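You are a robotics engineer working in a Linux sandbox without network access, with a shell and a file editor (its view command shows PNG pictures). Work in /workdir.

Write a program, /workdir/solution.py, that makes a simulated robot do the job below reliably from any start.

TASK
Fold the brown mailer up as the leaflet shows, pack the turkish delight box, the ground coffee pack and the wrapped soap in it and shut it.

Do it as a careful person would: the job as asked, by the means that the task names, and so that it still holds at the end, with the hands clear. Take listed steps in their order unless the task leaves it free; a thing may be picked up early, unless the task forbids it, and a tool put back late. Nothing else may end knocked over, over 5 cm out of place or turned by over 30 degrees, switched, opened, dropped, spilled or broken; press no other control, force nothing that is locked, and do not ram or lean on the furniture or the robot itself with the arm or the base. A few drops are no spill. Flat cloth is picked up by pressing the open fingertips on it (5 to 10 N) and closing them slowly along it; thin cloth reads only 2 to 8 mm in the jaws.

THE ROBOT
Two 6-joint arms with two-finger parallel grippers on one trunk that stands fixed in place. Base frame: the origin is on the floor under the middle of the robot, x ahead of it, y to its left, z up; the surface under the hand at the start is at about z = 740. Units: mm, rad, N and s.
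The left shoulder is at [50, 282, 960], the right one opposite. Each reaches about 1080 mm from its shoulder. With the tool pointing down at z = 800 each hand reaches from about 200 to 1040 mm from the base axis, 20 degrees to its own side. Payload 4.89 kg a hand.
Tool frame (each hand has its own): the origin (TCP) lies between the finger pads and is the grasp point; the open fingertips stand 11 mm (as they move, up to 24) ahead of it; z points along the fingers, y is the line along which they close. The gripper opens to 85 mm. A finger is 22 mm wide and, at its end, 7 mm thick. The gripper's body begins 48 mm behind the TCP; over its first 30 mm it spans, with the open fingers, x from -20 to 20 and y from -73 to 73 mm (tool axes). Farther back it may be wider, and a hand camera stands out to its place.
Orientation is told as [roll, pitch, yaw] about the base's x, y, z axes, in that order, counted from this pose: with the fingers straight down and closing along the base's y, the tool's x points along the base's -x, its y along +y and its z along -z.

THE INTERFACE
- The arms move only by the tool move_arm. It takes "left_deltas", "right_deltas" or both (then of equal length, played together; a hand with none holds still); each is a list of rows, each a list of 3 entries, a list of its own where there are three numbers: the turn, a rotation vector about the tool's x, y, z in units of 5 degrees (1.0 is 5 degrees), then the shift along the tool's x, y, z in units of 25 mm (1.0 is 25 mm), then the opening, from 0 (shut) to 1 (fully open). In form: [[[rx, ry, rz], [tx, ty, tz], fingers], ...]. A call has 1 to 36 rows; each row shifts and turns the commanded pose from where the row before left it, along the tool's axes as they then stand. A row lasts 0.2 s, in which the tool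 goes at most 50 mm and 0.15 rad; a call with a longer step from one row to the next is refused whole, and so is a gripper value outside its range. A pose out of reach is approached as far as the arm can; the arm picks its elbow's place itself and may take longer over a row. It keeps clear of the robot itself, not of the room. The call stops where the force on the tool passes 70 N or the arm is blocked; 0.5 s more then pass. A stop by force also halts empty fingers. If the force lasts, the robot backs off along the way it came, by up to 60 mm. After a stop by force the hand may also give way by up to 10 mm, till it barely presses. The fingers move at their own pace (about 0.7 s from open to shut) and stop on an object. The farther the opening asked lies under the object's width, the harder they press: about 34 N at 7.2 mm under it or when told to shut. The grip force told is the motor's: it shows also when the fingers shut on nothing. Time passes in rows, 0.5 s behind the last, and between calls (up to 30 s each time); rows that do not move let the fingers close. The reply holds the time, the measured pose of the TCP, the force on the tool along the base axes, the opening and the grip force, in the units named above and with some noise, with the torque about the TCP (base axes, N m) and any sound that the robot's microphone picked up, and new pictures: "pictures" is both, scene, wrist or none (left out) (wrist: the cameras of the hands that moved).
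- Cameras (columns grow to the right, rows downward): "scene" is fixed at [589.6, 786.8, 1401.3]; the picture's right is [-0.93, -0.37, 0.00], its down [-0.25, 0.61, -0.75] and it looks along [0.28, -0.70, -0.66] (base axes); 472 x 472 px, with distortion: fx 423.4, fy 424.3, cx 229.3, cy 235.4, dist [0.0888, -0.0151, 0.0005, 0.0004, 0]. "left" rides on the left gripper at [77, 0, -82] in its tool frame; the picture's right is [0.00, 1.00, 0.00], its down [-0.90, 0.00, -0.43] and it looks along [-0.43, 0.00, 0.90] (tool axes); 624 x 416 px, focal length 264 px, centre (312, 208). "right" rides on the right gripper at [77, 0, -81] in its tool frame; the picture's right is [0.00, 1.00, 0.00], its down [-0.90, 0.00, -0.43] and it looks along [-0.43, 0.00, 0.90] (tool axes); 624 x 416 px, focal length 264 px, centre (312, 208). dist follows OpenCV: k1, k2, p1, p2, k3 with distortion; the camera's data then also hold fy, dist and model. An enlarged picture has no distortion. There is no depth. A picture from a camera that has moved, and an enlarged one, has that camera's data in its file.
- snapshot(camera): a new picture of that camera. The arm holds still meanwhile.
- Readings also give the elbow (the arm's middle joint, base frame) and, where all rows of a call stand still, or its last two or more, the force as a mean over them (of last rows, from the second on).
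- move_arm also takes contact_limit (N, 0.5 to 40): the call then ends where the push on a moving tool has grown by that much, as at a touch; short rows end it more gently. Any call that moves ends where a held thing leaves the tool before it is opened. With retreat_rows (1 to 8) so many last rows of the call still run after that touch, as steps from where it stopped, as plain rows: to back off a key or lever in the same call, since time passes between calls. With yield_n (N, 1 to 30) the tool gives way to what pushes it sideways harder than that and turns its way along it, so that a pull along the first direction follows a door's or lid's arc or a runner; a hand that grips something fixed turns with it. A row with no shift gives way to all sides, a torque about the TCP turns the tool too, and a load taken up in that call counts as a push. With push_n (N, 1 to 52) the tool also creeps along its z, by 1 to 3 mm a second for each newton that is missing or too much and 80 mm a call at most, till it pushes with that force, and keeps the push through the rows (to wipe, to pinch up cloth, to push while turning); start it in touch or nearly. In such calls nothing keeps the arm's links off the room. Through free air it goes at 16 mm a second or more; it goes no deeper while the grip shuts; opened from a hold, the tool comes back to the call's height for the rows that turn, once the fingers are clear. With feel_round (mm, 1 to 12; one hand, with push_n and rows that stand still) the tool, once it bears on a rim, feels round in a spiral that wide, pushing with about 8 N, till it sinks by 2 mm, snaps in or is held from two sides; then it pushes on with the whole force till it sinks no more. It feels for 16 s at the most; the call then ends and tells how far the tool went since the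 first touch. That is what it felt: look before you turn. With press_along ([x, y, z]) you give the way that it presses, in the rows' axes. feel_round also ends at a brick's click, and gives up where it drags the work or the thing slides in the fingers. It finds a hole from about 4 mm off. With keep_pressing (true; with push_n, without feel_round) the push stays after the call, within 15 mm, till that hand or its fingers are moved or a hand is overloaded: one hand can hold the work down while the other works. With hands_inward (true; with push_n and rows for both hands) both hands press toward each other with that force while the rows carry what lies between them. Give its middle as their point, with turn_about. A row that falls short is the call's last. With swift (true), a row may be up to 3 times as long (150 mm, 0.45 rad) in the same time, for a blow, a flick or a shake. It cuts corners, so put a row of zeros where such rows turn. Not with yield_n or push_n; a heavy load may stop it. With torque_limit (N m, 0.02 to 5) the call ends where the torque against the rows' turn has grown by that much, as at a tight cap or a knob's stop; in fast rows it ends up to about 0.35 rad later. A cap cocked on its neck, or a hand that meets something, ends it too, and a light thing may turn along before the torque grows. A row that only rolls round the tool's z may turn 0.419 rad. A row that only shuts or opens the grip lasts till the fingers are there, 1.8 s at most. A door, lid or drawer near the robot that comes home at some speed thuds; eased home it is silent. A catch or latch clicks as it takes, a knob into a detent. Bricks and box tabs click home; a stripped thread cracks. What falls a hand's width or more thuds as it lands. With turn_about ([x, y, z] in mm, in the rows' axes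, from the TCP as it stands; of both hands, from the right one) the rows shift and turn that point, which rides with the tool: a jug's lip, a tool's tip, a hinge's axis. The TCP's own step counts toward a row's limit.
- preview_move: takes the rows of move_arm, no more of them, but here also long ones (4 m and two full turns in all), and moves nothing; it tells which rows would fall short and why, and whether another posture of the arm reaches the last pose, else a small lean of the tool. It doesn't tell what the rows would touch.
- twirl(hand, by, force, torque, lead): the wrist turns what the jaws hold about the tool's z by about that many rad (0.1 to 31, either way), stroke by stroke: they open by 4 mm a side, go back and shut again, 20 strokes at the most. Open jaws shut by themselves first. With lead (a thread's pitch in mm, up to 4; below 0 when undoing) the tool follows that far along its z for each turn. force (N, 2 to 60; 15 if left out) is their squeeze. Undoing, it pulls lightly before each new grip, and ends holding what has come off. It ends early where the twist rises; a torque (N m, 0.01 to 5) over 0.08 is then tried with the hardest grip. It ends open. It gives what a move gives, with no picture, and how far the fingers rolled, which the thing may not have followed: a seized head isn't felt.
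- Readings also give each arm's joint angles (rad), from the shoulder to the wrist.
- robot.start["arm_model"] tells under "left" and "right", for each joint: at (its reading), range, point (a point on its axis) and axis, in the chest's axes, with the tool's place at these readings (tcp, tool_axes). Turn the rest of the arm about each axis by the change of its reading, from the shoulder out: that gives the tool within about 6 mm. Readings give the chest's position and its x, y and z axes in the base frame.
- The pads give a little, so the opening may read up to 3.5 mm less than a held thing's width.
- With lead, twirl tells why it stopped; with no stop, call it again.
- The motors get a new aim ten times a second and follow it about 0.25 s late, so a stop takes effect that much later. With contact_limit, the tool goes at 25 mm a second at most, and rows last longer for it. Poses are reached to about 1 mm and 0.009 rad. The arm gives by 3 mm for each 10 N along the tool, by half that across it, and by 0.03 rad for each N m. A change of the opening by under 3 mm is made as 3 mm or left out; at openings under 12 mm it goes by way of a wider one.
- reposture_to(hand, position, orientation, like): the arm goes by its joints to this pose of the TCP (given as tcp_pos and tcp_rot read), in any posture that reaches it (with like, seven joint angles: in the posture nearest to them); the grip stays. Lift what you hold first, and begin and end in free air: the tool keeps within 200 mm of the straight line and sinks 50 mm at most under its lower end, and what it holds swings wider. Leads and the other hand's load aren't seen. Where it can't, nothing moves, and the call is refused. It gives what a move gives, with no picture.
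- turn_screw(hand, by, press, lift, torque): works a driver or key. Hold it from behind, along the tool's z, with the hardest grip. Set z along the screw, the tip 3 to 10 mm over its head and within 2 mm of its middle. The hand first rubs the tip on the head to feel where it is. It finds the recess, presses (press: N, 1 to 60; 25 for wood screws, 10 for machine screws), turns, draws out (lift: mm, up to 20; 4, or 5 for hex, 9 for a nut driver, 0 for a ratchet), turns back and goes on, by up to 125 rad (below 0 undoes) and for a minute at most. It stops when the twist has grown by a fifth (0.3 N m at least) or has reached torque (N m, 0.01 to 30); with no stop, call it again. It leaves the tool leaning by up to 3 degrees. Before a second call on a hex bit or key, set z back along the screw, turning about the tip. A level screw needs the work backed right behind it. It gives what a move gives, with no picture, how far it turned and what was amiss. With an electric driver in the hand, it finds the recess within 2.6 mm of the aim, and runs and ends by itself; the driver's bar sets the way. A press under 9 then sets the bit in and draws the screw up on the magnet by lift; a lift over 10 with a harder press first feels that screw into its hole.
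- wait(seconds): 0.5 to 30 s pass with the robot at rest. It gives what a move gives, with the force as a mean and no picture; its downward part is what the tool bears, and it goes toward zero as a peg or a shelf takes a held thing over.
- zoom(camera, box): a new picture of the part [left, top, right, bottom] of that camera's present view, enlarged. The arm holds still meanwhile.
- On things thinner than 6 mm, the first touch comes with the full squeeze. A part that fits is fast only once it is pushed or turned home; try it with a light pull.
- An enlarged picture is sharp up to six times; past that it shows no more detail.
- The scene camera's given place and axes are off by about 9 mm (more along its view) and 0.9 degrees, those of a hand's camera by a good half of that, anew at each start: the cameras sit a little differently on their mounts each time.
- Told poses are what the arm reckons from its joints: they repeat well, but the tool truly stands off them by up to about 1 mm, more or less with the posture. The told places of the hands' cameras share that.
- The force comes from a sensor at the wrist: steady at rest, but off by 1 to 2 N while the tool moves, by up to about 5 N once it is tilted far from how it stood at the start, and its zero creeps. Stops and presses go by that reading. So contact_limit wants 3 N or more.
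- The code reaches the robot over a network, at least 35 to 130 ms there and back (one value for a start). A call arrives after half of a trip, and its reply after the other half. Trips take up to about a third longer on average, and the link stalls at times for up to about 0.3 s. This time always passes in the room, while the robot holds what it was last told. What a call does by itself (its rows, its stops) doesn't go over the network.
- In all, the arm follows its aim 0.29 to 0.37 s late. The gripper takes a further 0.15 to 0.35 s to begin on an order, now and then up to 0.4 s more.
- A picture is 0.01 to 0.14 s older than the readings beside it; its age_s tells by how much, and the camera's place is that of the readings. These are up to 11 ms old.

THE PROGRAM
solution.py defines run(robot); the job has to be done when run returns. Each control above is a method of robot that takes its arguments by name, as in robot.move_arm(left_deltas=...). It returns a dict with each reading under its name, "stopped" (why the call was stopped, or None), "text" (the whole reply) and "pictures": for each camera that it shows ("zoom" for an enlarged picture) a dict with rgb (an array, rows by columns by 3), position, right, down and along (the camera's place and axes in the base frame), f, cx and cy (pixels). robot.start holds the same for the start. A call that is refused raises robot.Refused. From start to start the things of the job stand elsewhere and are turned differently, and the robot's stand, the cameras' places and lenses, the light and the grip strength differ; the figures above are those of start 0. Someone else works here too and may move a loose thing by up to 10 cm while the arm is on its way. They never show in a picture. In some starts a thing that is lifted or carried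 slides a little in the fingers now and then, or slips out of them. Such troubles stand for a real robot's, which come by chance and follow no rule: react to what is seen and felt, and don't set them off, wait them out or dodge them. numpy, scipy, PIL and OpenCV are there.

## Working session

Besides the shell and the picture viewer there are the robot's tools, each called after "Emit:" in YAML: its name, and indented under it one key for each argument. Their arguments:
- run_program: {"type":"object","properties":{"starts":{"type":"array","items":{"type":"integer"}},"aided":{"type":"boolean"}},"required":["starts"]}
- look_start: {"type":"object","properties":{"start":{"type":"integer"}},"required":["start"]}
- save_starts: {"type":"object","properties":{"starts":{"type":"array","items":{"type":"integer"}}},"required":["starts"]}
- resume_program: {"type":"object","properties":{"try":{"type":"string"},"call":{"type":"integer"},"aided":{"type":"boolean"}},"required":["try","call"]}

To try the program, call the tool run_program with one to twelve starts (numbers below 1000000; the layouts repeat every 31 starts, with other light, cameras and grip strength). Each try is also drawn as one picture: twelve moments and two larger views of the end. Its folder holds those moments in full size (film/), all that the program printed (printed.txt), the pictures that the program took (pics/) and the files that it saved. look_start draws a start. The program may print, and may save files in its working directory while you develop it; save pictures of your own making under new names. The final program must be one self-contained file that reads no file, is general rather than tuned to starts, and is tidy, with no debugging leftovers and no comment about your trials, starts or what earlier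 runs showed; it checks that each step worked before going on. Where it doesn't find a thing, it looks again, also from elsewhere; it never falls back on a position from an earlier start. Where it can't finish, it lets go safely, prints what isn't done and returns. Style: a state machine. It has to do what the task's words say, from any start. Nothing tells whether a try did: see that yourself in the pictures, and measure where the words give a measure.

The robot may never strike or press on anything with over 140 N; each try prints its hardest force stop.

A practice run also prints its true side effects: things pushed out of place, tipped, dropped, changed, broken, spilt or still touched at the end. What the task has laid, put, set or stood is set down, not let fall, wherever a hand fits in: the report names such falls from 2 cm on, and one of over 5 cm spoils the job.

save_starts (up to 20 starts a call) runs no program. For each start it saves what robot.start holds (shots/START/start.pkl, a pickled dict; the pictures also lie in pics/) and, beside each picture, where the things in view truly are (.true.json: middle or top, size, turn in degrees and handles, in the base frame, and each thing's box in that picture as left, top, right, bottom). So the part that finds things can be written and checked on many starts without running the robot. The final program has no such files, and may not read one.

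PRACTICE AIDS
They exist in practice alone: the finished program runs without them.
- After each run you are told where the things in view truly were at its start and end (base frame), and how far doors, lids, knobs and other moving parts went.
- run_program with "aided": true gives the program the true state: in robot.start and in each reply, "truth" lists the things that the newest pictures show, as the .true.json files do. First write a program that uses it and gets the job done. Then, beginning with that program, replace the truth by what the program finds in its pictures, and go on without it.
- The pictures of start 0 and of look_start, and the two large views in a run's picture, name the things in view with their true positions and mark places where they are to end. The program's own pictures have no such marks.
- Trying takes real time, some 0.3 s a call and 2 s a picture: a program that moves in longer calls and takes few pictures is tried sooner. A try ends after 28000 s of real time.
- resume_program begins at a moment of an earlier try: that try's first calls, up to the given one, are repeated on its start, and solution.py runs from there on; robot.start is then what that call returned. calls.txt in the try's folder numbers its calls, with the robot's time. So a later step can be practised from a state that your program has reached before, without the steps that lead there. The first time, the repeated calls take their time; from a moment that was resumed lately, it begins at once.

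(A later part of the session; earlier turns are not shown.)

```bash
cd /workdir; cat dev/rep.py
```

```text
"""Local stand-in for the simulated robot (my own approximate model), for designing moves."""
import numpy as np, mujoco, cv2, pickle
from scipy.spatial.transform import Rotation as Rot
from scipy.spatial import ConvexHull
R0=np.diag([-1.,1.,-1.]); H=('left','right'); rad=np.radians; deg=np.degrees
def V(*a): return np.array(a,float)
def rect(x0,x1,y0,y1): return [(x0,y0),(x1,y0),(x1,y1),(x0,y1)]
def panels():
    P={}
    base=[rect(-61.5,61.5,-89.35,89.35)]
    for s in (1,-1):
        base+=[rect(-61.5,61.5,93.85*s,98.2*s),rect(-61.5,-45,89.35*s,93.85*s),rect(-21,21,89.35*s,93.85*s),rect(45,61.5,89.35*s,93.85*s)]
    P['base']=(None,(0,0),None,0,base)
    P['FW']=('base',(-61.5,0),(0,1,0),190,[rect(-124.3,-61.5,-95,95)])
    P['BW']=('base',(61.5,0),(0,-1,0),190,[rect(61.5,124.6,-95,95)])
    P['LID']=('BW',(124.6,0),(0,-1,0),175,[rect(124.6,243.5,-87.3,87.3)])
    P['TF']=('LID',(243.5,0),(0,-1,0),168,[[(243.5,-84),(288,-80),(297,-76),(300,-68),(300,68),(297,76),(288,80),(243.5,84)]])
    ear=[(3,0),(3,53),(6,56),(42,56),(55,36),(61,0)]
    wing=[(126,87.3),(126,95),(128,103),(135,114),(150,127),(176,143),(216,143),(238,87.3)]
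    for s,n in((1,'L'),(-1,'R')):
        ax=(s,0,0)
        P[n+'FE']=('FW',(0,95*s),ax,58,[[(-61.5-h,s*(95+d)) for h,d in ear]])
        P[n+'BE']=('BW',(0,95*s),ax,58,[[(61.5+h,s*(95+d)) for h,d in ear]])
        P[n+'OW']=('base',(0,98.2*s),ax,126,[rect(-63,63,98.2*s,161.4*s)])
        P[n+'WT']=(n+'OW',(0,161.4*s),ax,116,[rect(-58,58,161.4*s,168*s)])
        P[n+'IW']=(n+'WT',(0,168*s),ax,116,[rect(-58,58,168*s,229.3*s),rect(-43,-23,229.3*s,232*s),rect(23,43,229.3*s,232*s)])
        P[n+'LW']=('LID',(0,87.3*s),ax,112,[[(x,y*s) for x,y in wing]])
    return P
PAN=panels()
def ahead(w): return 11+np.sqrt(57.5**2-(37-(85-w)/2)**2)-44
def f(v): return ' '.join('%.6g'%x for x in np.ravel(v))
def arm_points(h,p,R):
    "shoulder, elbow, wrist points of the UR arm, and the share of its reach in use"
    s=1 if h=='left' else -1; B=V(60,420*s,960); W=p-242*R[:,2]; d=(W-B)[:2]; r=np.linalg.norm(d)
    a=np.arctan2(d[1],d[0])+s*np.arcsin(min(1,134/r)); u=V(np.cos(a),np.sin(a),0); n=V(-u[1],u[0],0)
    a5=np.cross(R[:,2],n); sing=np.linalg.norm(a5); a5/=sing
    P5=W-100*a5; P4=P5+s*127*n; q=V((P4-B)@u,P4[2]-B[2]); D=np.linalg.norm(q)
    c=np.clip((425**2+D*D-391**2)/(2*425*D),-1,1); e=np.arctan2(q[1],q[0])+np.arccos(c)
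    E=B+425*(u*np.cos(e)+V(0,0,1)*np.sin(e))-7*s*n
    x6=a5; roll=np.arctan2(np.cross(-x6,R[:,0])@R[:,2],-x6@R[:,0])
    return dict(B=B,E=E,P4=P4,P5=P5,W=W,reach=D/815,roll=deg(roll),sing=sing,n=n*s,a5=a5)
def arm_caps(h,p,R):
    A=arm_points(h,p,R); z=R[:,2]
    return A,[(A['B']-138*A['n'],A['E']-131*A['n'],56),(A['E'],A['E']-131*A['n'],58),(A['E'],A['P4'],42),(A['P4']-20*0*A['n'],A['P5'],42),(A['P5']-22*A['a5'],A['W'],42),(A['W']-22*z,A['W']+90*z,41)]
def segdist(a,b,c,d):
    t=np.linspace(0,1,25)[:,None]; P=a+(b-a)*t; u=d-c; s=np.clip((P-c)@u/(u@u),0,1)[:,None]
    return np.linalg.norm(P-(c+u*s),axis=1).min()
def build(edge,tray,goods,mu_f,dt):
    assets=[]; 
    def prism(name,pts3): assets.append(f'<mesh name="{name}" vertex="{f(np.array(pts3)/1000)}"/>'); return name
    def body(n):
        par,hp,ax,L,polys=PAN[n]; o=V(*hp); po=V(*PAN[par][1]) if par else o
        x=f'<body name="{n}" pos="{f(np.r_[o-po,0]/1000)}">'
        x+='<freejoint name="box"/>' if par is None else f'<joint name="{n}" axis="{f(ax)}" armature="{2e-7*L}" damping="{2.5e-5*L}" frictionloss="{0.06e-3*L}" solreffriction="0.002 1" solimpfriction="0.995 0.999 0.001"/>'
        for i,pl in enumerate(polys):
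            q=np.array(pl,float)-o
            if len(q)==4: x+=f'<geom class="card" name="{n}_{i}" type="box" pos="{f(np.r_[q.mean(0),0]/1000)}" size="{f(np.r_[np.ptp(q,axis=0)/2,1.5]/1000)}"/>'
            else: x+=f'<geom class="card" name="{n}_{i}" type="mesh" mesh="{prism(n+str(i),[(a,b,z) for a,b in q for z in(-1.5,1.5)])}"/>'
        return x+''.join(body(k) for k in PAN if PAN[k][0]==n)+'</body>'
    hands=eq=act=mocap=''
    for k,h in enumerate(H):
        ct=f'contype="{2<<k}" conaffinity="{1|(4>>k)}"'
        x=f'<body name="{h}" gravcomp="1"><inertial pos="0 0 0" mass="2" diaginertia="0.02 0.02 0.02"/>'
        for i,a in enumerate(np.eye(3)): x+=f'<joint name="{h}{i}" type="slide" axis="{f(a)}" stiffness="{3300 if i==2 else 6000}" damping="200"/>'
        x+=f'<joint name="{h}r" type="ball" stiffness="33" damping="1.6"/>'
        G=lambda nm,rest:f'<geom class="hand" {ct} name="{h}.{nm}" {rest}/>'
        x+=G('palm','type="box" pos="0 0 -0.076" size="0.030 0.0375 0.012"')+G('body','type="cylinder" pos="0 0 -0.113" size="0.0385 0.035"')
        x+=G('cam','type="box" pos="0.086 0 -0.093" size="0.014 0.014 0.016"')+G('stalk','type="box" pos="0.058 0 -0.106" size="0.024 0.009 0.005"')+G('pack','type="box" pos="-0.045 0 -0.1025" size="0.011 0.02 0.0225"')
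        for s,n in((1,'a'),(-1,'b')):
            for l,hx,ht,hl in(('link',19.5,5,33),('coup',11,5,27),('drv',17,7,21)): x+=G(l+n,f'type="box" size="{f(V(hx,ht,hl)/1000)}" pos="0 0 -0.06"')
            x+=f'<body name="{h}{n}" gravcomp="1"><inertial pos="0 0 0" mass="0.15" diaginertia="1e-5 1e-5 1e-5"/><joint name="{h}{n}y" type="slide" axis="0 {s} 0" damping="40" range="0 0.0427" solreflimit="0.003 1"/><joint name="{h}{n}z" type="slide" axis="0 0 1"/>'
            pad=[(a,s*b,z) for b in(0,7) for a,z in((-11,-37.5),(11,-37.5),(-11,-3),(11,-3),(-8,0),(8,0))]
            x+=G('pad'+n,f'type="box" pos="0 {s*0.0035} -0.01875" size="0.011 0.0035 0.01875"')
            x+=G('carrier'+n,f'type="mesh" mesh="{prism(h+n+"c",[(a,s*b,z) for a in(-7.5,7.5) for b,z in((7,-6),(11,-7),(13.5,-32),(7,-32))])}"')
            x+=G('foll'+n,f'type="mesh" mesh="{prism(h+n+"f",[(a,s*b,z) for a in(-13.5,13.5) for b,z in((7,-31),(14,-31),(31,-47),(27,-57),(2,-49),(2,-38))])}"')+'</body>'
            q=np.linspace(0,42.7,30); c=np.polyfit(q/1000,ahead(2*q)/1000,4)[::-1]
            eq+=f'<joint joint1="{h}{n}z" joint2="{h}{n}y" polycoef="{f(c)}" solref="0.003 1" solimp="0.99 0.999 0.001"/>'
        eq+=f'<joint joint1="{h}ay" joint2="{h}by" solref="0.003 1" solimp="0.99 0.999 0.001"/>'
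        act+=f'<position name="{h}" joint="{h}ay" kp="18900" forcerange="-68 68"/>'
        hands+=x+'</body>'
        for i,(L,r) in enumerate(((425,56),(131,58),(391,42),(127,42),(122,42),(112,41))):
            mocap+=f'<body name="{h}arm{i}" mocap="true"><geom name="{h}.arm{i}" type="capsule" size="{r/1000} {L/2000}" contype="8" conaffinity="16" rgba="0.6 0.7 0.8 1"/></body>'
    things=''
    for n,(c,yaw,size,col) in goods.items():
        things+=f'<body name="{n}" pos="{f(V(*c)/1000)}" euler="0 0 {yaw}"><freejoint name="{n}"/><geom name="{n}" type="box" size="{f(V(*size)/2000)}" mass="0.08" friction="0.6" rgba="{f(col)} 1"/></body>'
    tr=f'<body pos="{f(V(*tray,740)/1000)}"><geom name="tray" type="box" pos="0 0 0.002" size="0.125 0.13 0.002" rgba="0.9 0.9 0.8 1"/>'
    for i,(a,b) in enumerate(((1,0),(-1,0),(0,1),(0,-1))): tr+=f'<geom name="trayrim{i}" type="box" pos="{0.122*a} {0.127*b} 0.007" size="{0.003 if a else 0.125} {0.003 if b else 0.13} 0.007" rgba="0.9 0.9 0.8 1"/>'
    box=body('base')
    return f'''<mujoco><option timestep="{dt}" integrator="implicitfast" cone="elliptic" impratio="5" noslip_iterations="0"><flag midphase="disable"/></option>
<default><geom solref="0.003 1" solimp="0.98 0.998 0.001" friction="0.45"/><default class="card"><geom density="170" conaffinity="17" contype="17" rgba="0.8 0.62 0.38 1"/></default><default class="hand"><geom friction="{mu_f} 0.005" condim="4" mass="0" rgba="0.3 0.3 0.32 1"/></default></default>
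<asset>{"".join(assets)}</asset><worldbody><geom name="table" type="box" pos="{edge/1000+0.35} 0.1 0.72" size="0.35 0.65 0.02" rgba="0.75 0.8 0.7 1"/>{tr}</body>{box}{hands}{mocap}{things}</worldbody>
<equality>{eq}</equality><actuator>{act}</actuator></mujoco>'''
GOODS={'delight':((710,-120,755),-90,(85,52,22),(0.95,0.6,0.7)),'coffee':((775,-215,754),-90,(70,45,20),(0.35,0.2,0.15)),'soap':((835,-115,754),-90,(60,42,20),(0.5,0.8,0.5))}
class Refused(Exception): pass
class Robot:
    Refused=Refused
    def __init__(s,c=(773,206),th=9,edge=575,tray=(770,-165),goods=GOODS,mu_f=0.6,dt=0.001,angles=None,spring=0.44,seed=0,bias=0.0):
        s.m=m=mujoco.MjModel.from_xml_string(build(edge,tray,goods,mu_f,dt)); s.d=d=mujoco.MjData(m); s.edge=edge; s.spring=spring; s.goods=list(goods)
        s.names=[n for n in PAN if n!='base']; s.jid=np.array([m.joint(n).id for n in s.names]); s.qa=m.jnt_qposadr[s.jid]
        s.ty=np.array([0.81e-3*PAN[n][3] for n in s.names]); s.rest=np.zeros(len(s.names)); s.mx=np.zeros(len(s.names))
        s.box=m.joint('box').qposadr[0]; d.qpos[s.box:s.box+7]=[c[0]/1000,c[1]/1000,0.7415,np.cos(rad(th)/2),0,0,np.sin(rad(th)/2)]
        for n,(a,mx) in (angles or {}).items(): i=s.names.index(n); d.qpos[s.qa[i]]=rad(a); s.rest[i]=a; s.mx[i]=mx
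        s.cmd={'left':(V(649,240,975),R0.copy()),'right':(V(623,-182,995),R0.copy())}; s.g={h:85. for h in H}; s.gc=dict(s.g)
        rng=np.random.default_rng(seed); s.bias={h:rng.normal(0,1,3)*bias for h in H}
        s.ha={h:m.joint(h+'0').qposadr[0] for h in H}; s.fa={h:m.joint(h+'ay').qposadr[0] for h in H}
        s.lk={h:[[m.geom(f'{h}.{l}{n}').id for l in('link','coup','drv')] for n in 'ab'] for h in H}
        for h in H:
            for g in np.ravel(s.lk[h]): m.geom_sameframe[g]=0
            s.aim(h,*s.cmd[h]); a=s.ha[h]; d.qpos[a:a+7]=m.qpos_spring[a:a+7]
            for n in 'ab': a=m.joint(h+n+'y').qposadr[0]; d.qpos[a:a+2]=(0.0425,0.011)
        s.lastw={h:-1 for h in H}; s.n=int(round(0.01/dt)); s.frames=[]; s.film=None; s.notes={}; s.press={h:0. for h in H}; s.calls=0
        s.arms(); s.run(0.1); s.start=s.reply()
    def aim(s,h,p,R):
        a=s.ha[h]; s.m.qpos_spring[a:a+3]=(p+s.bias[h])/1000; q=np.zeros(4); mujoco.mju_mat2Quat(q,np.ascontiguousarray(R).ravel()); s.m.qpos_spring[a+3:a+7]=q
    def pose(s,h):
        a=s.ha[h]; R=np.zeros(9); mujoco.mju_quat2Mat(R,s.d.qpos[a+3:a+7].copy()); return s.d.qpos[a:a+3]*1000-s.bias[h],R.reshape(3,3)
    def width(s,h): return s.d.qpos[s.fa[h]]*2000
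    def force(s,h):
        F=np.zeros(3); c6=np.zeros(6); m,d=s.m,s.d; root=m.body(h).id
        for i in range(d.ncon):
            c=d.contact[i]; a,b=m.body_rootid[m.geom_bodyid[c.geom]]==root
            if a!=b: mujoco.mj_contactForce(m,d,i,c6); F+=(1 if b else -1)*c.frame.reshape(3,3).T@c6[:3]
        return F
    def links(s,h):
        w=s.width(h)
        if abs(w-s.lastw[h])<0.2: return
        s.lastw[h]=w; w=np.clip(w,0,85.4); t=ahead(w); A=V(13.2,-77.5); B=V(w/2+7.5,t-44.5); C=V(w/2+25.5,t-51); D=V(30.6,-83.5)
        v=C-D; L=np.linalg.norm(v); e=np.arctan2(v[1],v[0])-np.arccos(np.clip((31.7**2+L*L-47.6**2)/(2*31.7*L),-1,1)); E=D+31.7*V(np.cos(e),np.sin(e))
        for sg,ids in zip((1,-1),s.lk[h]):
            for g,(a,b) in zip(ids,((A,B),(E,C),(D,E))):
                mid=(a+b)/2000; u=b-a; an=-np.arctan2(sg*u[0],u[1]); s.m.geom_pos[g]=(0,sg*mid[0],mid[1]); s.m.geom_quat[g]=(np.cos(an/2),np.sin(an/2),0,0)
    def note(s,k,v):
        if v>s.notes.get(k,-1e9): s.notes[k]=v
    def arms(s):
        C={}
        for h in H:
            p,R=s.pose(h); A,caps=arm_caps(h,p,R); C[h]=caps[2:]+[(p-140*R[:,2],p-60*R[:,2],40)]
            if A['reach']>0.985: s.note(h+' REACH',A['reach'])
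            if abs(A['roll'])>168: s.note(h+' ROLL',abs(A['roll']))
            if A['sing']<0.3: s.note(h+' SINGULAR',1-A['sing'])
            for i,(a,b,r) in enumerate(caps):
                k=s.m.body(f'{h}arm{i}').mocapid[0]; s.d.mocap_pos[k]=(a+b)/2000; q=np.zeros(4); mujoco.mju_quatZ2Vec(q,b-a); s.d.mocap_quat[k]=q
                for e in(a,b):
                    if e[0]+r>s.edge and e[2]-r<770: s.note(h+' ARM LOW',770-e[2]+r)
        gap=min(segdist(a,b,c,d)-r-q for a,b,r in C['left'] for c,d,q in C['right'])
        if gap<20: s.note('ARMS NEAR',-gap)
    def tick(s):
        m,d=s.m,s.d; a=deg(d.qpos[s.qa]); s.mx=np.maximum(s.mx,np.abs(a)); S=np.maximum(9,np.minimum(np.minimum(s.spring*s.mx+4,s.spring*155)*1.075,s.mx))
        up=np.where(s.rest>=0,S,np.minimum(S,33)); dn=np.where(s.rest<=0,S,np.minimum(S,33))
        s.rest=np.clip(s.rest,a-up,a+dn); m.qpos_spring[s.qa]=rad(s.rest); m.jnt_stiffness[s.jid]=s.ty/rad(S)
        for i,h in enumerate(H):
            s.gc[h]+=np.clip(s.g[h]-s.gc[h],-1.25,1.25); d.ctrl[i]=(s.gc[h] if s.gc[h]>0.01 else -8)/2000; s.links(h)
        mujoco.mj_step(m,d,s.n)
    def survey(s):
        m,d=s.m,s.d; c6=np.zeros(6); acc={}
        for i in range(d.ncon):
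            n=sorted(m.geom(g).name.split('_')[0] for g in d.contact[i].geom)
            if '.' in n[0]+n[1]:
                mujoco.mj_contactForce(m,d,i,c6); n=[x.replace('left.','l.').replace('right.','r.') for x in n]; k='/'.join(sorted(n,key=lambda x:'.' not in x)); acc[k]=acc.get(k,0)+c6[0]
        for k,v in acc.items():
            if v>0.15: s.note(k,v)
    def run(s,T,target=None,stop=None):
        n=max(1,int(round(T/0.01))); a=dict(s.cmd)
        rv={h:Rot.from_matrix(a[h][1].T@target[h][1]).as_rotvec() for h in target or {}}
        for i in range(1,n+1):
            for h in rv:
                s.cmd[h]=(a[h][0]+(target[h][0]-a[h][0])*i/n,a[h][1]@Rot.from_rotvec(rv[h]*i/n).as_matrix()); s.aim(h,s.cmd[h][0]-(0,0,s.press[h]),s.cmd[h][1])
            if rv and i%4==0: s.arms()
            s.tick()
            if i%5==0:
                s.survey()
                if stop and stop(): return True
            if s.film and s.d.time>=s.film[1]: s.film[1]=s.d.time+s.film[0]; s.shot()
    def move_arm(s,left_deltas=None,right_deltas=None,pictures=None,contact_limit=None,push_n=None,keep_pressing=False,press_along=None):
        rows={h:r for h,r in zip(H,(left_deltas,right_deltas)) if r is not None}; n=len(next(iter(rows.values()))); why=None; s.calls+=1
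        for h,r in rows.items():
            if len(r)!=n or not 1<=n<=36 or any(np.linalg.norm(x[0])*rad(5)>(0.419 if abs(x[0][0])+abs(x[0][1])<1e-6 else 0.15) or np.linalg.norm(x[1])>2 or not 0<=x[2]<=1 for x in r): raise Refused('rows')
            if not push_n and s.press[h]: s.cmd[h]=(s.cmd[h][0]-(0,0,s.press[h]),s.cmd[h][1]); s.press[h]=0
        F0={h:s.force(h) for h in rows}
        for i in range(n):
            T=0.2; tg={}
            for h,r in rows.items():
                p,R=s.cmd[h]; tg[h]=(p+R@(V(*r[i][1])*25),R@Rot.from_rotvec(V(*r[i][0])*rad(5)).as_matrix())
                if abs(r[i][2]*85-s.g[h])>1 and np.linalg.norm(r[i][0])+np.linalg.norm(r[i][1])<1e-6: T=max(T,abs(r[i][2]*85-s.width(h))/125)
                s.g[h]=r[i][2]*85
                if contact_limit: T=max(T,np.linalg.norm(r[i][1]))
                if push_n: s.press[h]+=np.clip((push_n-s.force(h)[2])*0.2,-3,3)
            lim=contact_limit or 70
            if s.run(T,tg,lambda:any(np.linalg.norm(s.force(h)-(F0[h] if contact_limit else 0))>lim for h in rows)):
                why='contact' if contact_limit else 'force'
                if not contact_limit: s.note('FORCE STOP',70)
                for h in rows: s.cmd[h]=s.pose(h); s.aim(h,*s.cmd[h])
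                break
        s.run(0.3); return s.reply(why)
    def wait(s,seconds): s.run(min(seconds,0.5)); return s.reply()
    def boxpose(s):
        q=s.d.qpos[s.box:s.box+7]; return q[:3]*1000,Rot.from_quat(np.r_[q[4:],q[3]]).as_matrix()
    def angles(s): return dict(zip(s.names,deg(s.d.qpos[s.qa])))
    def state(s):
        p,R=s.boxpose()
        return f'({p[0]:.1f},{p[1]:.1f},{p[2]-741.5:.1f}) th{deg(np.arctan2(R[1,0],R[0,0])):.1f} tilt{deg(np.arccos(min(1,R[2,2]))):.0f} '+' '.join(f'{k}={v:.0f}' for k,v in s.angles().items() if abs(v)>2)
    def report(s):
        t=' '.join(f'{k}:{v:.2f}' if 'REACH' in k else f'{k}:{v:.0f}' for k,v in s.notes.items()); s.notes={}; return t
    def reply(s,why=None):
        r=dict(t=s.d.time,stopped=why,text='',pictures={})
        for i,h in enumerate(H):
            p,R=s.pose(h); r.update({h+'_tcp_pos':p,h+'_tcp_rot':Rot.from_matrix(R@R0).as_euler('xyz'),h+'_wrist_force':s.force(h),h+'_wrist_torque':np.zeros(3),h+'_grip_width':round(s.width(h),1),h+'_finger_force':max(0,-s.d.actuator_force[i]/2)})
        return r
    def save(s,fn): pickle.dump(dict(q=s.d.qpos.copy(),v=s.d.qvel.copy(),t=s.d.time,**{k:getattr(s,k) for k in('rest','mx','cmd','g','gc','press')}),open(fn,'wb'))
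    def load(s,fn):
        D=pickle.load(open(fn,'rb')); s.d.qpos[:]=D.pop('q'); s.d.qvel[:]=D.pop('v'); s.d.time=D.pop('t'); s.__dict__.update(D)
        for h in H: s.aim(h,s.cmd[h][0]-(0,0,s.press[h]),s.cmd[h][1])
        s.arms(); s.run(0.05); s.start=s.reply(); s.notes={}
    def faces(s):
        if not hasattr(s,'_F'):
            m=s.m; s._F=[]
                t=m.geom_type[g]; z=m.geom_size[g]
                if t==6: v=np.array([(a,b,c) for a in(-1,1) for b in(-1,1) for c in(-1,1)])*z
                elif t==7: i=m.geom_dataid[g]; v=m.mesh_vert[m.mesh_vertadr[i]:][:m.mesh_vertnum[i]].astype(float)
                else:
                    an=np.arange(10)*np.pi/5; rings=[(1,z[1]),(1,-z[1])]+([(.6,z[1]+.8*z[0]),(.6,-z[1]-.8*z[0])] if t==3 else [])
                    v=np.array([(k*z[0]*np.cos(a),k*z[0]*np.sin(a),hh) for a in an for k,hh in rings])
                hull=ConvexHull(v*1000); fs={}
                for e,sx in zip(hull.equations,hull.simplices): fs.setdefault(tuple(np.round(e[:3],2)+0),[e,set()])[1].update(sx)
                s._F.append((v*1000,[(e,list(ix)) for e,ix in fs.values()]))
        return s._F
    def render(s,az,el,centre,half,size=(420,360),skip=()):
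        W,Hh=size; a,e=rad(az),rad(el); back=V(np.cos(a)*np.cos(e),np.sin(a)*np.cos(e),np.sin(e)); right=V(-np.sin(a),np.cos(a),0); A=np.array([right,np.cross(right,back),-back]); k=W/2/half
        img=np.full((Hh,W,3),255,np.uint8); Z=np.full((Hh,W),1e9); ID=np.zeros((Hh,W),int); fid=0
        for g,(v,fs) in enumerate(s.faces()):
            if any(x in s.m.geom(g).name for x in skip): continue
            R=A@s.d.geom_xmat[g].reshape(3,3); q=(v@R.T+A@(s.d.geom_xpos[g]*1000-centre))*k+(W/2,Hh/2,0)
            for eq,ix in fs:
                n=R@eq[:3]
                if n[2]>-0.02: continue
                pts=q[ix]; x0,y0=np.maximum(0,np.floor(pts[:,:2].min(0))).astype(int); x1,y1=np.minimum((W,Hh),np.ceil(pts[:,:2].max(0))+1).astype(int)
                if x0>=x1 or y0>=y1: continue
                mk=np.zeros((y1-y0,x1-x0),np.uint8); cv2.fillConvexPoly(mk,cv2.convexHull(np.round((pts[:,:2]-(x0,y0))*16).astype(np.int32)),1,shift=4)
                z=np.clip(pts[0,2]-(n[0]*(np.arange(x0,x1)-pts[0,0])[None]+n[1]*(np.arange(y0,y1)-pts[0,1])[:,None])/n[2],pts[:,2].min(),pts[:,2].max())
                mk=(mk>0)&(z<Z[y0:y1,x0:x1]); Z[y0:y1,x0:x1][mk]=z[mk]; fid+=1; ID[y0:y1,x0:x1][mk]=fid
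                img[y0:y1,x0:x1][mk]=s.m.geom_rgba[g,2::-1]*255*(0.62+0.38*max(0,n@V(-.4,-.6,-.69)))
        ed=(ID!=np.roll(ID,1,0))|(ID!=np.roll(ID,1,1)); img[ed]=img[ed]*0.6
        return img
    view=dict(views=((200,30),),half=260,off=(30,0,70),skip=())
    def shot(s,tag=''):
        mujoco.mj_kinematics(s.m,s.d); p,R=s.boxpose(); v=s.view
        for az,el in v['views']:
            im=s.render(az,el,V(p[0],p[1],740)+v['off'],v['half'],skip=v['skip']); cv2.putText(im,f'{s.d.time:.1f} {tag}',(3,14),0,0.5,(200,0,200),1); s.frames.append(im)
    def montage(s,fn,cols=4):
        F=s.frames+[np.zeros_like(s.frames[0])]*(-len(s.frames)%cols); cv2.imwrite(fn,np.vstack([np.hstack(F[i:i+cols]) for i in range(0,len(F),cols)])); s.frames=[]
```

```bash
cd /workdir; cat dev/harness.py dev/s.py; python3 dev/top.py | head -40
```

```text
"""Runs stages of the program in the replica, with the truth (plus noise) in place of vision."""
import sys,time,pickle,os,glob; sys.path.insert(0,'/workdir/dev')
import rep, numpy as np
np.set_printoptions(precision=1,suppress=True,linewidth=200)
def load(parts=('a_geom','b_arms','d_job')):
    G={}; 
    for p in parts: exec(compile(open(f'/workdir/src/{p}.py').read(),p,'exec'),G)
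    return G
LAY={'nom':dict(c=(645,225),th=0,edge=575,tray=(770,-165)),'far':dict(c=(745,320),th=0,edge=675,tray=(870,-65),goods={k:((c[0]+100,c[1]+100,c[2]),y,s,col) for k,(c,y,s,col) in rep.GOODS.items()})}
class Eyes:
    def __init__(s,G,r,noise=0,seed=0): s.G=G; s.r=r; s.noise=noise; s.rng=np.random.default_rng(seed)
    def frame(s):
        p,R=s.r.boxpose(); e=s.rng.normal(0,1,3)*s.noise
        return s.G['Frame'](p[0]+e[0],p[1]+e[1],np.degrees(np.arctan2(R[1,0],R[0,0]))+0.5*e[2])
def make(lay='nom',load_from=None,noise=0,seed=0,verbose=True,**kw):
    G=load(); r=rep.Robot(**{**LAY[lay],**kw},seed=seed)
    if load_from: r.load(f'/tmp/st_{lay}_{load_from}.pkl')
    j=G['Job'].__new__(G['Job']); j.arms=A=G['Arms'](r); e=Eyes(G,r,noise,seed); j.edge=r.edge
    for sd,h in G['HAND'].items(): A.aim[sd]=A.measured(sd,r.g[h])
    j.box=e.frame()
    def locate(*a,**k): j.box=e.frame(); return j.box
    j.locate=locate
    go=A.go
    def go2(*a,**k):
        try: return go(*a,**k)
        finally:
            if verbose: print(f'{r.d.time:5.1f} L{sys._getframe(2).f_lineno} {r.state()} | {r.report()}')
    A.go=go2
    return G,r,j
"""usage: s.py layout from|- stage,stage,... [key=value ...]"""
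from harness import *
lay,frm,stages=sys.argv[1:4]; o=dict(film=2.0,views=((215,25),),half=330,off=(40,0,70),cols=6,noise=0,seed=0,skip=('arm0','arm1','arm2'),kw={},t0=0,save=1)
for a in sys.argv[4:]: k,v=a.split('=',1); o[k]=eval(v)
G,r,j=make(lay,None if frm=='-' else frm,noise=o['noise'],seed=o['seed'],**o['kw']); r.view={k:o[k] for k in('views','half','off','skip')}
r.film=[o['film'],r.d.time+o['t0']] if o['film'] else None
try:
    for st in stages.split(','):
        print('==',st); n,*args=st.split(':'); getattr(j,n)(*[G[a] for a in args])
        if o['save']: r.save(f'/tmp/st_{lay}_{st}.pkl')
finally:
    r.shot('end'); r.montage('/workdir/m.png',o['cols'])
0 (773, 206, 9) (770, -165, 0) (710, -120, 0) (775, -215, 0) (835, -115, 0)
1 (710, 271, 14) (770, -115, 0) (710, -70, 0) (775, -165, 0) (835, -65, 0)
2 (784, 305, 15) (866, -65, -2) (808, -17, -2) (869, -115, -2) (933, -18, -3)
3 (802, 314, -7) (870, -65, 0) (810, -20, 0) (875, -115, 0) (935, -15, 0)
4 (754, 233, -12) (804, -139, 93) (762, -201, 93) (854, -132, 93) (751, -77, 93)
5 (690, 270, 2) (749, -177, 5) (685, -137, 5) (758, -227, 5) (809, -122, 5)
6 (751, 210, 39) (714, -209, 178) (772, -256, 178) (711, -159, 178) (647, -256, 178)
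7 (746, 204, 32) (748, -176, 99) (714, -243, 99) (797, -163, 99) (689, -120, 99)
8 (780, 209, 22) (770, -165, 0) (710, -120, 0) (775, -215, 0) (835, -115, 0)
9 (764, 306, 15) (812, -156, -8) (758, -104, -8) (810, -207, -8) (883, -115, -8)
10 (760, 156, 29) (782, -224, 83) (731, -278, 83) (832, -224, 83) (740, -153, 83)
11 (735, 217, -7) (770, -215, 0) (710, -170, 0) (775, -265, 0) (835, -165, 0)
12 (792, 238, 0) (770, -165, 0) (710, -120, 0) (775, -215, 0) (835, -115, 0)
13 (710, 238, 22) (770, -165, 0) (710, -120, 0) (775, -215, 0) (835, -115, 0)
14 (770, 300, -1) (770, -165, 0) (710, -120, 0) (775, -215, 0) (835, -115, 0)
15 (751, 225, 36) (770, -165, 0) (710, -120, 0) (775, -215, 0) (835, -115, 0)
16 (772, 211, -8) (770, -165, 0) (710, -120, 0) (775, -215, 0) (835, -115, 0)
17 (756, 217, 15) (770, -165, 0) (710, -120, 0) (775, -215, 0) (835, -115, 0)
18 (749, 243, -24) None (710, -120, 0) (775, -215, 0) (835, -115, 0)
19 (734, 331, 30) (718, -101, -3) (661, -53, -3) (720, -151, -3) (786, -55, -3)
20 (757, 173, 14) (784, -234, 8) (718, -198, 8) (796, -283, 8) (842, -176, 8)
21 (744, 212, -19) None (710, -170, 0) (775, -265, 0) (835, -165, 0)
22 (742, 226, 7) (770, -165, 0) (710, -120, 0) (775, -215, 0) (835, -115, 0)
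23 (738, 239, 14) (820, -165, 0) (760, -120, 0) (825, -215, 0) (885, -115, 0)
24 (781, 277, 19) (770, -215, 0) (710, -170, 0) (775, -265, 0) (835, -165, 0)
25 (804, 272, 18) None (760, -170, 0) (825, -265, 0) (885, -165, 0)
26 (792, 246, 24) (770, -215, 0) (710, -170, 0) (775, -265, 0) (835, -165, 0)
27 (715, 270, 20) (735, -159, 94) (694, -221, 94) (785, -151, 94) (681, -97, 94)
28 (755, 305, 2) (770, -65, 0) (710, -20, 0) (775, -115, 0) (835, -15, 0)
29 (706, 209, 30) (770, -162, 1) (709, -119, 1) (777, -212, 1) (834, -111, 1)
30 (726, 171, 8) (733, -198, -1) (673, -152, -1) (737, -248, -1) (798, -148, -1)
```

View /workdir/start0/pics/000_scene.png

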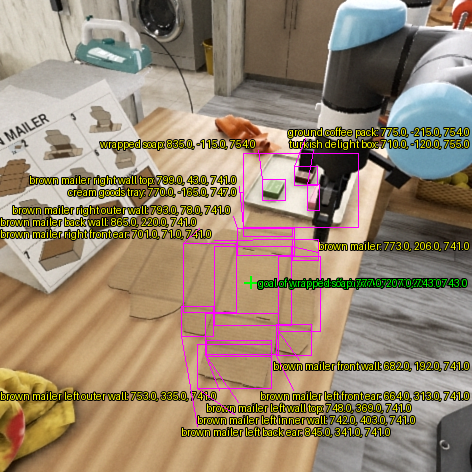

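View /workdir/start0/pics/000_left.png

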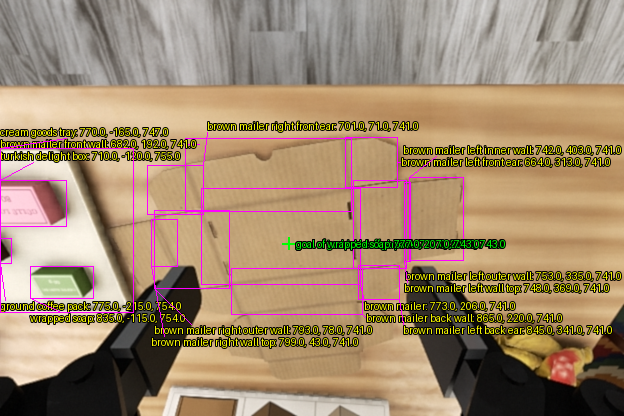

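```bash
cd /workdir; ls runs; ls runs/014_start0; cat runs/014_start0/solution.py; cat runs/014_start0/log.txt | head -80
```

```text
003_start0
004_start0
005_start0
006_start0
007_start0
008_start0
009_start0
010_start0
011_start0
012_start0
013_start0
014_start0
calls.txt
film
film.png
log.txt
pics
printed.txt
solution.py
import numpy as np, cv2, pickle, time
from scipy.spatial.transform import Rotation as Rot
from PIL import Image
np.set_printoptions(precision=1,suppress=True,linewidth=200)
R0=np.diag([-1.,1.,-1.]); H=('left','right')
rad=np.radians
def V(*a): return np.array(a,float)
def unit(v): v=np.array(v,float); return v/np.linalg.norm(v)
def rpy2R(r): return Rot.from_euler('xyz',r).as_matrix()@R0
def R2rpy(R): return Rot.from_matrix(R@R0).as_euler('xyz')
def rot(axis,deg): return Rot.from_rotvec(unit({'x':(1,0,0),'y':(0,1,0),'z':(0,0,1)}.get(axis) if isinstance(axis,str) else axis)*rad(deg)).as_matrix()
def ori(yaw=0,lx=0,ly=0):
    "tool turned by yaw about vertical, then leaned so that the hand stands toward (lx,ly) degrees"
    a=np.hypot(lx,ly); L=rot((-ly,lx,0),a) if a else np.eye(3)
    return L@rot('z',yaw)@R0
def ahead(w): 
    return 11+np.sqrt(57.5**2-(37-(85-w)/2)**2)-44
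_log=open('log.txt','w')
_print=print
def print(*a): _print(*a,file=_log,flush=True)
class Bot:
    def __init__(s,robot):
        s.r=robot; s.last=robot.start; s.T=(V(0,0,0),np.eye(3)); s.truth={}
        s.cmd={h:s.meas(h) for h in H}
        s.g={h:min(85,s.last[h+'_grip_width']) for h in H}
        for h in H:
            if s.last[h+'_finger_force']>5: s.g[h]=0
        s.note(s.last); s.verbose=True
    def note(s,r):
        for t in r.get('truth') or []: s.truth[t['name'].replace('brown mailer ','')]=t
    def frame_from_truth(s):
        t=s.truth['brown mailer']; c=V(*t['centre']); c[2]=740; th=t['yaw']+90
        s.T=(c,rot('z',th)); return c,th
    def meas(s,h): return V(*s.last[h+'_tcp_pos']),rpy2R(s.last[h+'_tcp_rot'])
    def tip(s,h,cmd=False):
        p,R=s.cmd[h] if cmd else s.meas(h)
        return s.T[1].T@(p+R[:,2]*ahead(s.g[h])-s.T[0])
    def R(s,h): return s.T[1].T@s.cmd[h][1]
    def F(s,h): return s.T[1].T@V(*s.last[h+'_wrist_force'])
    def expand(s,h,wps,step):
        "wps: list of (tip in mailer frame, R in mailer frame or None, width or None[, rows])"
        p0,Rc=s.cmd[h]; g=s.g[h]; out=[]
        for w in wps:
            w=list(w)+[None]*(4-len(w))
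            R=Rc if w[1] is None else s.T[1]@w[1]
            g1=g if w[2] is None else w[2]
            t0=p0+Rc[:,2]*ahead(g); t1=s.T[0]+s.T[1]@V(*w[0])
            p=t1-R[:,2]*ahead(g1)
            rv=Rot.from_matrix(Rc.T@R).as_rotvec()
            n=w[3] or int(max(1,np.ceil(max(np.linalg.norm(p-p0),np.linalg.norm(t1-t0))/step-1e-6),np.ceil(np.linalg.norm(rv)/0.13)))
            for i in range(1,n+1):
                Ri=Rc@Rot.from_rotvec(rv*i/n).as_matrix(); gi=g+(g1-g)*i/n
                out.append((t0+(t1-t0)*i/n-Ri[:,2]*ahead(gi),Ri,gi))
            p0,Rc,g=p,R,g1
        return out
    def go(s,left=None,right=None,step=40,tag='',**k):
        P={h:s.expand(h,w,step) for h,w in(('left',left),('right',right)) if w is not None}
        n=max(map(len,P.values()))
        for h in P: P[h]+= [P[h][-1]]*(n-len(P[h]))
        for a in range(0,n,36):
            args={}
            for h in P:
                p0,Rc=s.cmd[h]; rows=[]
                for p,R,g in P[h][a:a+36]:
                    rows.append([list(Rot.from_matrix(Rc.T@R).as_rotvec()/rad(5)),list(Rc.T@(p-p0)/25),float(np.clip(g/85,0,1))]); p0,Rc=p,R
                args[h+'_deltas']=rows; s.cmd[h]=(p0,Rc); s.g[h]=g
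            kk=dict(k)
            if a+36<n: kk.pop('pictures',None)
            s.last=s.r.move_arm(**args,**kk); s.note(s.last)
            odd=[l for l in s.last['text'].split('\n') if not l.startswith(('t:','left_','right_','chest','truth')) and 'joints allow' not in l]
            if odd: print('   TEXT',' | '.join(odd)[:420])
            if s.last['stopped'] or 'push_n' in k or 'yield_n' in k or any('short' in o for o in odd):
                for h in P: s.cmd[h]=s.meas(h)
                if s.last['stopped']: break
        if s.verbose:
            print(tag,'t%.0f'%s.last['t'],*[f"{h[0]}: tip{s.tip(h)} e{s.tip(h)-s.tip(h,1)} F{s.F(h)} w{s.last[h+'_grip_width']}" for h in P],(s.last['stopped'] or '')[:18])
        return s.last
    def wait(s,t=0.5):
        s.last=s.r.wait(seconds=t); print('  wait',*[f"{h[0]}: tip{s.tip(h)} F{s.F(h)}" for h in H])
    def look(s,cam='scene',box=None,tag=''):
        r=s.r.zoom(camera=cam,box=box) if box else s.r.snapshot(camera=cam)
        s.note(r); a={t['name'].replace('brown mailer ',''):t for t in r.get('truth') or []}
        sh=lambda k:''.join(w[0] for w in k.split()).upper()
        print('  look',tag,(a['brown mailer']['centre'],a['brown mailer']['yaw']+90,a['brown mailer']['tilt']) if 'brown mailer' in a else '',' '.join(f"{sh(k)}={t['now']:.0f}" for k,t in sorted(a.items()) if abs(t.get('now',0))>0.9))
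        return r
    def aim(s,cam,pt,half,tag=''):
        "zoom on a mailer-frame point"
        P=s.T[0]+s.T[1]@V(*pt); c=s.r.start['pictures'][cam]
        pos,A=V(*c['position']),np.array([c['right'],c['down'],c['along']])
        if cam!='scene':
            p0,Ra=V(*s.r.start[cam+'_tcp_pos']),rpy2R(s.r.start[cam+'_tcp_rot']); p,R=s.meas(cam)
            pos=p+R@Ra.T@(pos-p0); A=A@Ra@R.T
        q=A@(P-pos); u=c['cx']+c['f']*q[0]/q[2]; v=c['cy']+c['f']*q[1]/q[2]; h=half*c['f']/q[2]; Hh,W=c['rgb'].shape[:2]; w=h*W/Hh
        u=np.clip(u,w,W-w); v=np.clip(v,h,Hh-h)
        return s.look(cam,[int(max(0,u-w)),int(max(0,v-h)),int(min(W,u+w)),int(min(Hh,v+h))],tag)
    def hold(s,h,N):
        s.go(**{h:[(s.tip(h,1),)]*6},push_n=N,keep_pressing=True,tag='hold',press_along=list(s.cmd[h][1].T@V(0,0,-1)))
    def hold2(s,h,N,want=(0,0)):
        s.hold(h,N); pa=list(s.cmd[h][1].T@V(0,0,-1))
        for i in range(2):
            d=(s.F(h)[:2]-want)*0.3
            if np.linalg.norm(d)<0.6: break
            s.go(**{h:[(s.tip(h,1)+(*d,0),None,None,2)]+[(s.tip(h,1)+(*d,0),)]*2},push_n=N,keep_pressing=True,press_along=pa,tag='trim')
    def sync(s,h): s.cmd[h]=s.meas(h)
    def release(s,h,up=25):
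        s.go(**{h:[(s.tip(h,1)+(0,0,up),),(s.tip(h,1)+(0,0,up),)]},tag='release'); s.sync(h)
    def settle(s,h,p):
        for i in range(2):
            e=s.tip(h)-p
            if np.abs(e).max()<0.35: break
            s.go(**{h:[(s.tip(h,1)-e,)]*2},tag='settle')
def chain(al,ph,r):
    a,b,c=rad(al),rad(al+ph/2),rad(al+ph)
    return V(98.2,1.5)+63.2*V(np.cos(a),np.sin(a))+6.6*V(np.cos(b),np.sin(b))+r*V(np.cos(c),np.sin(c))+1.5*V(np.sin(c),-np.cos(c))
def run(robot):
    b=Bot(robot); c,th=b.frame_from_truth(); b.T=(c,rot('z',3.6))
    b.go(right=[((-130,-200,150),)]); b.release('left',90)
    P=V(-61.5,45,28); R=ori(-90)
    b.go(left=[((-61.5,45,95),R,40),(P,)]); b.go(left=[(P,R,0,4),(P,),(P,)]); b.look(tag='pinched'); b.wait()
    def about(pt,ax,a): Q=rot(ax,a); return (V(*pt)+Q@(P-pt),Q@R)
    b.go(left=[(P+(0,0,40),)],step=15); b.wait(); b.look(tag='lifted 40')
    b.go(left=[(P,)],step=15)
    b.go(left=[about((-61.5,0,1.5),'y',-a) for a in (8,16,24,30)]); b.wait(); b.look(tag='pitch 30')
    b.go(left=[about((-61.5,0,1.5),'y',-a) for a in (20,10,0)]); b.look(tag='back')
    for s in (-1,1):
        b.go(left=[about((0,98.2*s,1.5),'x',-s*a) for a in range(7,50,7)]); b.wait(); b.look(tag='roll 49'); print(b.last['left_wrist_torque'])
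        b.go(left=[about((0,98.2*s,1.5),'x',-s*a) for a in range(42,-1,-7)]); b.look(tag='back')
    b.go(left=[(P,R,40,3),(P,),(P+(0,0,70),)]); b.look(tag='let go'); c,th=b.frame_from_truth()
    b.go(left=[((0,200,130),ori(0,0,20),0),((0,245,60),ori(0,0,45),0),((0,245,9),)],right=[((20,-45,100),ori(90,0,-20),85),((20,-45,20),),((20,-45,5.5),)])
    b.hold2('right',20,(0,0))
    def wp(al,ph,L,w,back=0):
        p=chain(al,ph,50); u=V(np.cos(rad(L)),-np.sin(rad(L))); q=p+u*(w/2+back)
        return ((0,q[0],q[1]),ori(0,0,L),w)
    b.go(left=[((0,218,9),),wp(25,20,45,0,7),wp(40,32,45,0,7),wp(55,45,40,30,7)],step=15); b.look(tag='55/45')
    b.go(left=[wp(66,54,35,55,7),wp(80,68,30,64,4),wp(90,80,30,64,0)],step=15); b.look(tag='90/80')
    def dn(ps):
        L=min(30,(90-ps)/2.5); p=chain(90,90+ps,50); return wp(90,90+ps,L,(100-p[0])/np.cos(rad(L)))
    for pss in ((0,15,30),(45,60),(70,77),(83,),(90,)):
        b.go(left=[dn(p)+(2,) for p in pss]); print('    grip',b.last['left_finger_force']); b.look(tag=f'psi {pss[-1]}')
    t=b.tip('left',1)
    b.go(left=[(t,None,0,2),(t,),(t,)]); print('    grip',b.last['left_finger_force']); b.look(tag='squeezed')
    b.go(left=[(t,None,30,3),(t,),(t+(0,0,80),)]); b.look(tag='free'); b.wait(2); b.look('left'); b.aim('scene',(0,80,30),110)
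 t42 r: tip[-130.1 -199.1  149.5] e[-0.1  0.9 -0.5] F[-0.3  0.3  0.8] w0.0 
release t44 l: tip[36.4 57.  83. ] e[-2.4  0.3 -9.5] F[ 0.9  0.8 -1.1] w85.3 
 t48 l: tip[-61.3  44.7  27.2] e[ 0.2 -0.3 -0.8] F[ 0.5  0.6 -0.2] w40.0 
 t50 l: tip[-61.3  44.8  27.5] e[ 0.2 -0.2 -0.5] F[ 0.3  0.2 -0.6] w2.9 
  look pinched ([672.0, 216.0, 742.0], 4.0, 0) FW=90 LFE=-40 RFE=-40
  wait l: tip[-61.3  44.8  27.5] F[ 0.8  0.1 -0.7] r: tip[-129.7 -198.9  149.5] F[0.1 0.1 0.9]
 t53 l: tip[-61.5  45.   67.1] e[ 0.  -0.  -0.9] F[ 0.8  0.1 -1.7] w2.9 
  wait l: tip[-61.5  45.   67.1] F[ 0.7 -0.1 -1.6] r: tip[-129.7 -198.9  149.5] F[-0.1  0.2  0.6]
  look lifted 40 ([671.0, 216.0, 774.0], 4.0, 6) FW=83 LFE=-40 RFE=-40
 t56 l: tip[-61.5  45.   27.9] e[ 0.  -0.  -0.1] F[0.2 0.3 0.6] w2.9 
 t58 l: tip[-76.3  44.3  29.2] e[-1.5 -0.7  4.7] F[-5.7 -1.5 15.1] w2.9 
  wait l: tip[-76.4  44.2  29.1] F[-5.6 -1.1 14.2] r: tip[-130.  -199.   149.7] F[0.1 0.2 0.8]
  look pitch 30 ([670.0, 216.0, 745.0], 4.0, 1) FW=60 LFE=-38 RFE=-16
 t61 l: tip[-61.6  44.5  27.9] e[-0.1 -0.5 -0.1] F[0.1 1.1 2.5] w2.9 
  look back ([672.0, 216.0, 742.0], 4.0, 0) FW=90 LFE=-39 RFE=-29
   TEXT left hand out of reach, approached as far as the arm can: row 5 (row 5: the arm would meet the other arm; short by 5.0 mm and 0.035 rad)
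 t63 l: tip[-60.5   6.1 103.2] e[0. 0. 0.] F[0.6 1.7 3.7] w3.1 
  wait l: tip[-60.6   6.1 103.2] F[0.8 1.9 3.8] r: tip[-129.7 -199.   149.6] F[0.2 0.3 0.8]
  look roll 49 ([674.0, 193.0, 800.0], 4.0, 27) FW=91 LFE=-39 RFE=-40 RIW=5 ROW=16 RWT=6
[-0.67, -0.17, 0.18]
   TEXT left hand out of reach, approached as far as the arm can: row 1 (row 1: the arm would meet the other arm; short by 11.0 mm and 0.087 rad)
 t65 l: tip[-60.6   6.1 103.2] e[0. 0. 0.] F[0.9 1.4 3.6] w3.1 
  look back ([674.0, 193.0, 800.0], 4.0, 27) FW=91 LFE=-39 RFE=-40 RIW=5 ROW=16 RWT=6
 t69 l: tip[-61.3  85.1  60.4] e[0.2 1.8 1.4] F[ 0.9 -2.   3.2] w3.1 
  wait l: tip[-61.3  85.1  60.5] F[ 1.  -2.5  2.9] r: tip[-129.7 -198.8  149.6] F[0.1 0.7 0.9]
  look roll 49 ([667.0, 259.0, 827.0], 2.0, 51) FW=100 LBE=30 LFE=-71 LOW=49 RFE=-38 RIW=1 ROW=3 RWT=1
[0.29, -0.13, -0.32]
 t72 l: tip[-61.8  47.7  29. ] e[-0.3  2.7  1. ] F[-0.4  2.2  5.5] w2.9 
  look back ([671.0, 218.0, 743.0], 4.0, 1) FW=90 LBE=13 LFE=-40 LOW=22 RFE=-38 RIW=1 ROW=3 RWT=1
 t75 l: tip[-62.2  45.6  96.8] e[-0.7  0.6 -1.2] F[ 0.7  0.2 -0.3] w40.0 
  look let go ([671.0, 218.0, 742.0], 4.0, 0) FW=90 LBE=13 LFE=-40 LOW=22 RFE=-38 RIW=1 ROW=2 RWT=1
 t80 l: tip[ -0.2 246.6  11.1] e[-0.2  1.6  2.1] F[ 1.8  0.6 -0.2] w0.0 r: tip[ 20.4 -44.3   5.4] e[ 0.4  0.7 -0.1] F[0.5 2.9 2.6] w85.3 
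hold t82 r: tip[ 20.4 -44.3   5.1] e[0. 0. 0.] F[-1.6  2.  21. ] w85.5 
trim t84 r: tip[ 20.4 -44.3   5.2] e[0. 0. 0.] F[-1.4  2.  19. ] w85.5 
trim t85 r: tip[ 20.4 -44.2   5.1] e[0. 0. 0.] F[-1.3 -0.5 21. ] w85.5 
 t89 l: tip[  0.1 146.2  95.4] e[0.1 0.7 0.4] F[1.4 0.5 0.3] w29.9 
  look 55/45 ([671.0, 218.0, 741.0], 4.0, 0) FW=90 LBE=13 LFE=-40 LIW=6 LOW=70 LWT=6 RBE=1 RFE=-38 ROW=2 RWT=1
 t92 l: tip[-0.2 73.8 63.4] e[-0.2  1.1 -0.5] F[0.6 1.4 1.7] w64.7 
  look 90/80 ([671.0, 218.0, 741.0], 4.0, 0) FW=88 LBE=13 LFE=-67 LIW=11 LOW=90 LWT=66 RBE=1 RFE=-38 ROW=2 RWT=1
 t94 l: tip[ 0.2 75.9 32.1] e[ 0.2  1.7 -0.7] F[ 0.9 -0.1  1.1] w56.7 
    grip 0.3
  look psi 30 ([671.0, 218.0, 741.0], 4.0, 0) FW=82 LBE=13 LFE=-49 LIW=10 LOW=86 LWT=108 RBE=1 RFE=-38 ROW=2 RWT=1
   TEXT stopped in row 4 (left hand): the held thing left the tool; the commanded pose is now the measured one
 t96 l: tip[ 0.3 84.8 19.7] e[0. 0. 0.] F[0.8 0.1 2.2] w32.8 stopped in row 4 (
    grip 1.5
  look psi 60 ([671.0, 218.0, 741.0], 4.0, 0) FW=82 LBE=13 LFE=-41 LIW=7 LOW=78 LWT=138 RBE=1 RFE=-38 ROW=2 RWT=1
 t98 l: tip[ 0.3 89.1 18.4] e[ 0.3 -0.4  2.3] F[-1.6  1.   4.4] w24.4 
    grip 10.8
  look psi 77 ([671.0, 218.0, 741.0], 4.0, 0) FW=82 LBE=13 LFE=-44 LIW=6 LOW=83 LWT=150 RBE=1 RFE=-38 ROW=2 RWT=1
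 t100 l: tip[ 0.3 89.6 18.2] e[ 0.3 -2.4  2.9] F[-1.4 -2.9  4.8] w24.7 
    grip 33.4
  look psi 83 ([671.0, 218.0, 741.0], 3.0, 0) FW=82 LBE=12 LFE=-44 LOW=83 LWT=155 RBE=1 RFE=-38 ROW=2 RWT=1
 t102 l: tip[ 0.5 90.4 18.3] e[ 0.5 -4.6  3.6] F[-0.2 -7.2  6.7] w25.2 
    grip 34.3
  look psi 90 ([671.0, 218.0, 741.0], 3.0, 0) FW=82 LBE=12 LFE=-44 LIW=-5 LOW=83 LWT=160 RBE=1 RFE=-38 ROW=2 RWT=1
 t103 l: tip[ 0.5 90.8 18.5] e[ 0.5 -4.3  3.8] F[-0.4 -7.2  6.5] w25.2 
    grip 34.1
  look squeezed ([671.0, 218.0, 741.0], 3.0, 0) FW=82 LBE=12 LFE=-44 LIW=-5 LOW=83 LWT=160 RBE=1 RFE=-38 ROW=2 RWT=1
 t105 l: tip[ 0.3 94.8 95.2] e[ 0.3 -0.2  0.5] F[ 0.1 -0.4 -0.7] w29.1 
  look free ([671.0, 218.0, 741.0], 3.0, 0) FW=82 LBE=12 LFE=-40 LIW=2 LOW=47 LWT=94 RBE=1 RFE=-38 ROW=2
  wait l: tip[ 0.3 94.9 95.2] F[ 0.4  0.1 -1. ] r: tip[ 20.5 -43.9   5. ] F[-0.9  0.1 19.2]
  look  ([671.0, 218.0, 741.0], 3.0, 0) FW=82 LBE=12 LFE=-40 LIW=2 LOW=47 LWT=94 RBE=1 RFE=-38 ROW=2
  look  ([671.0, 218.0, 741.0], 3.0, 0) FW=82 LBE=12 LFE=-40 LIW=2 LOW=47 LWT=94 RBE=1 RFE=-38 ROW=2
```

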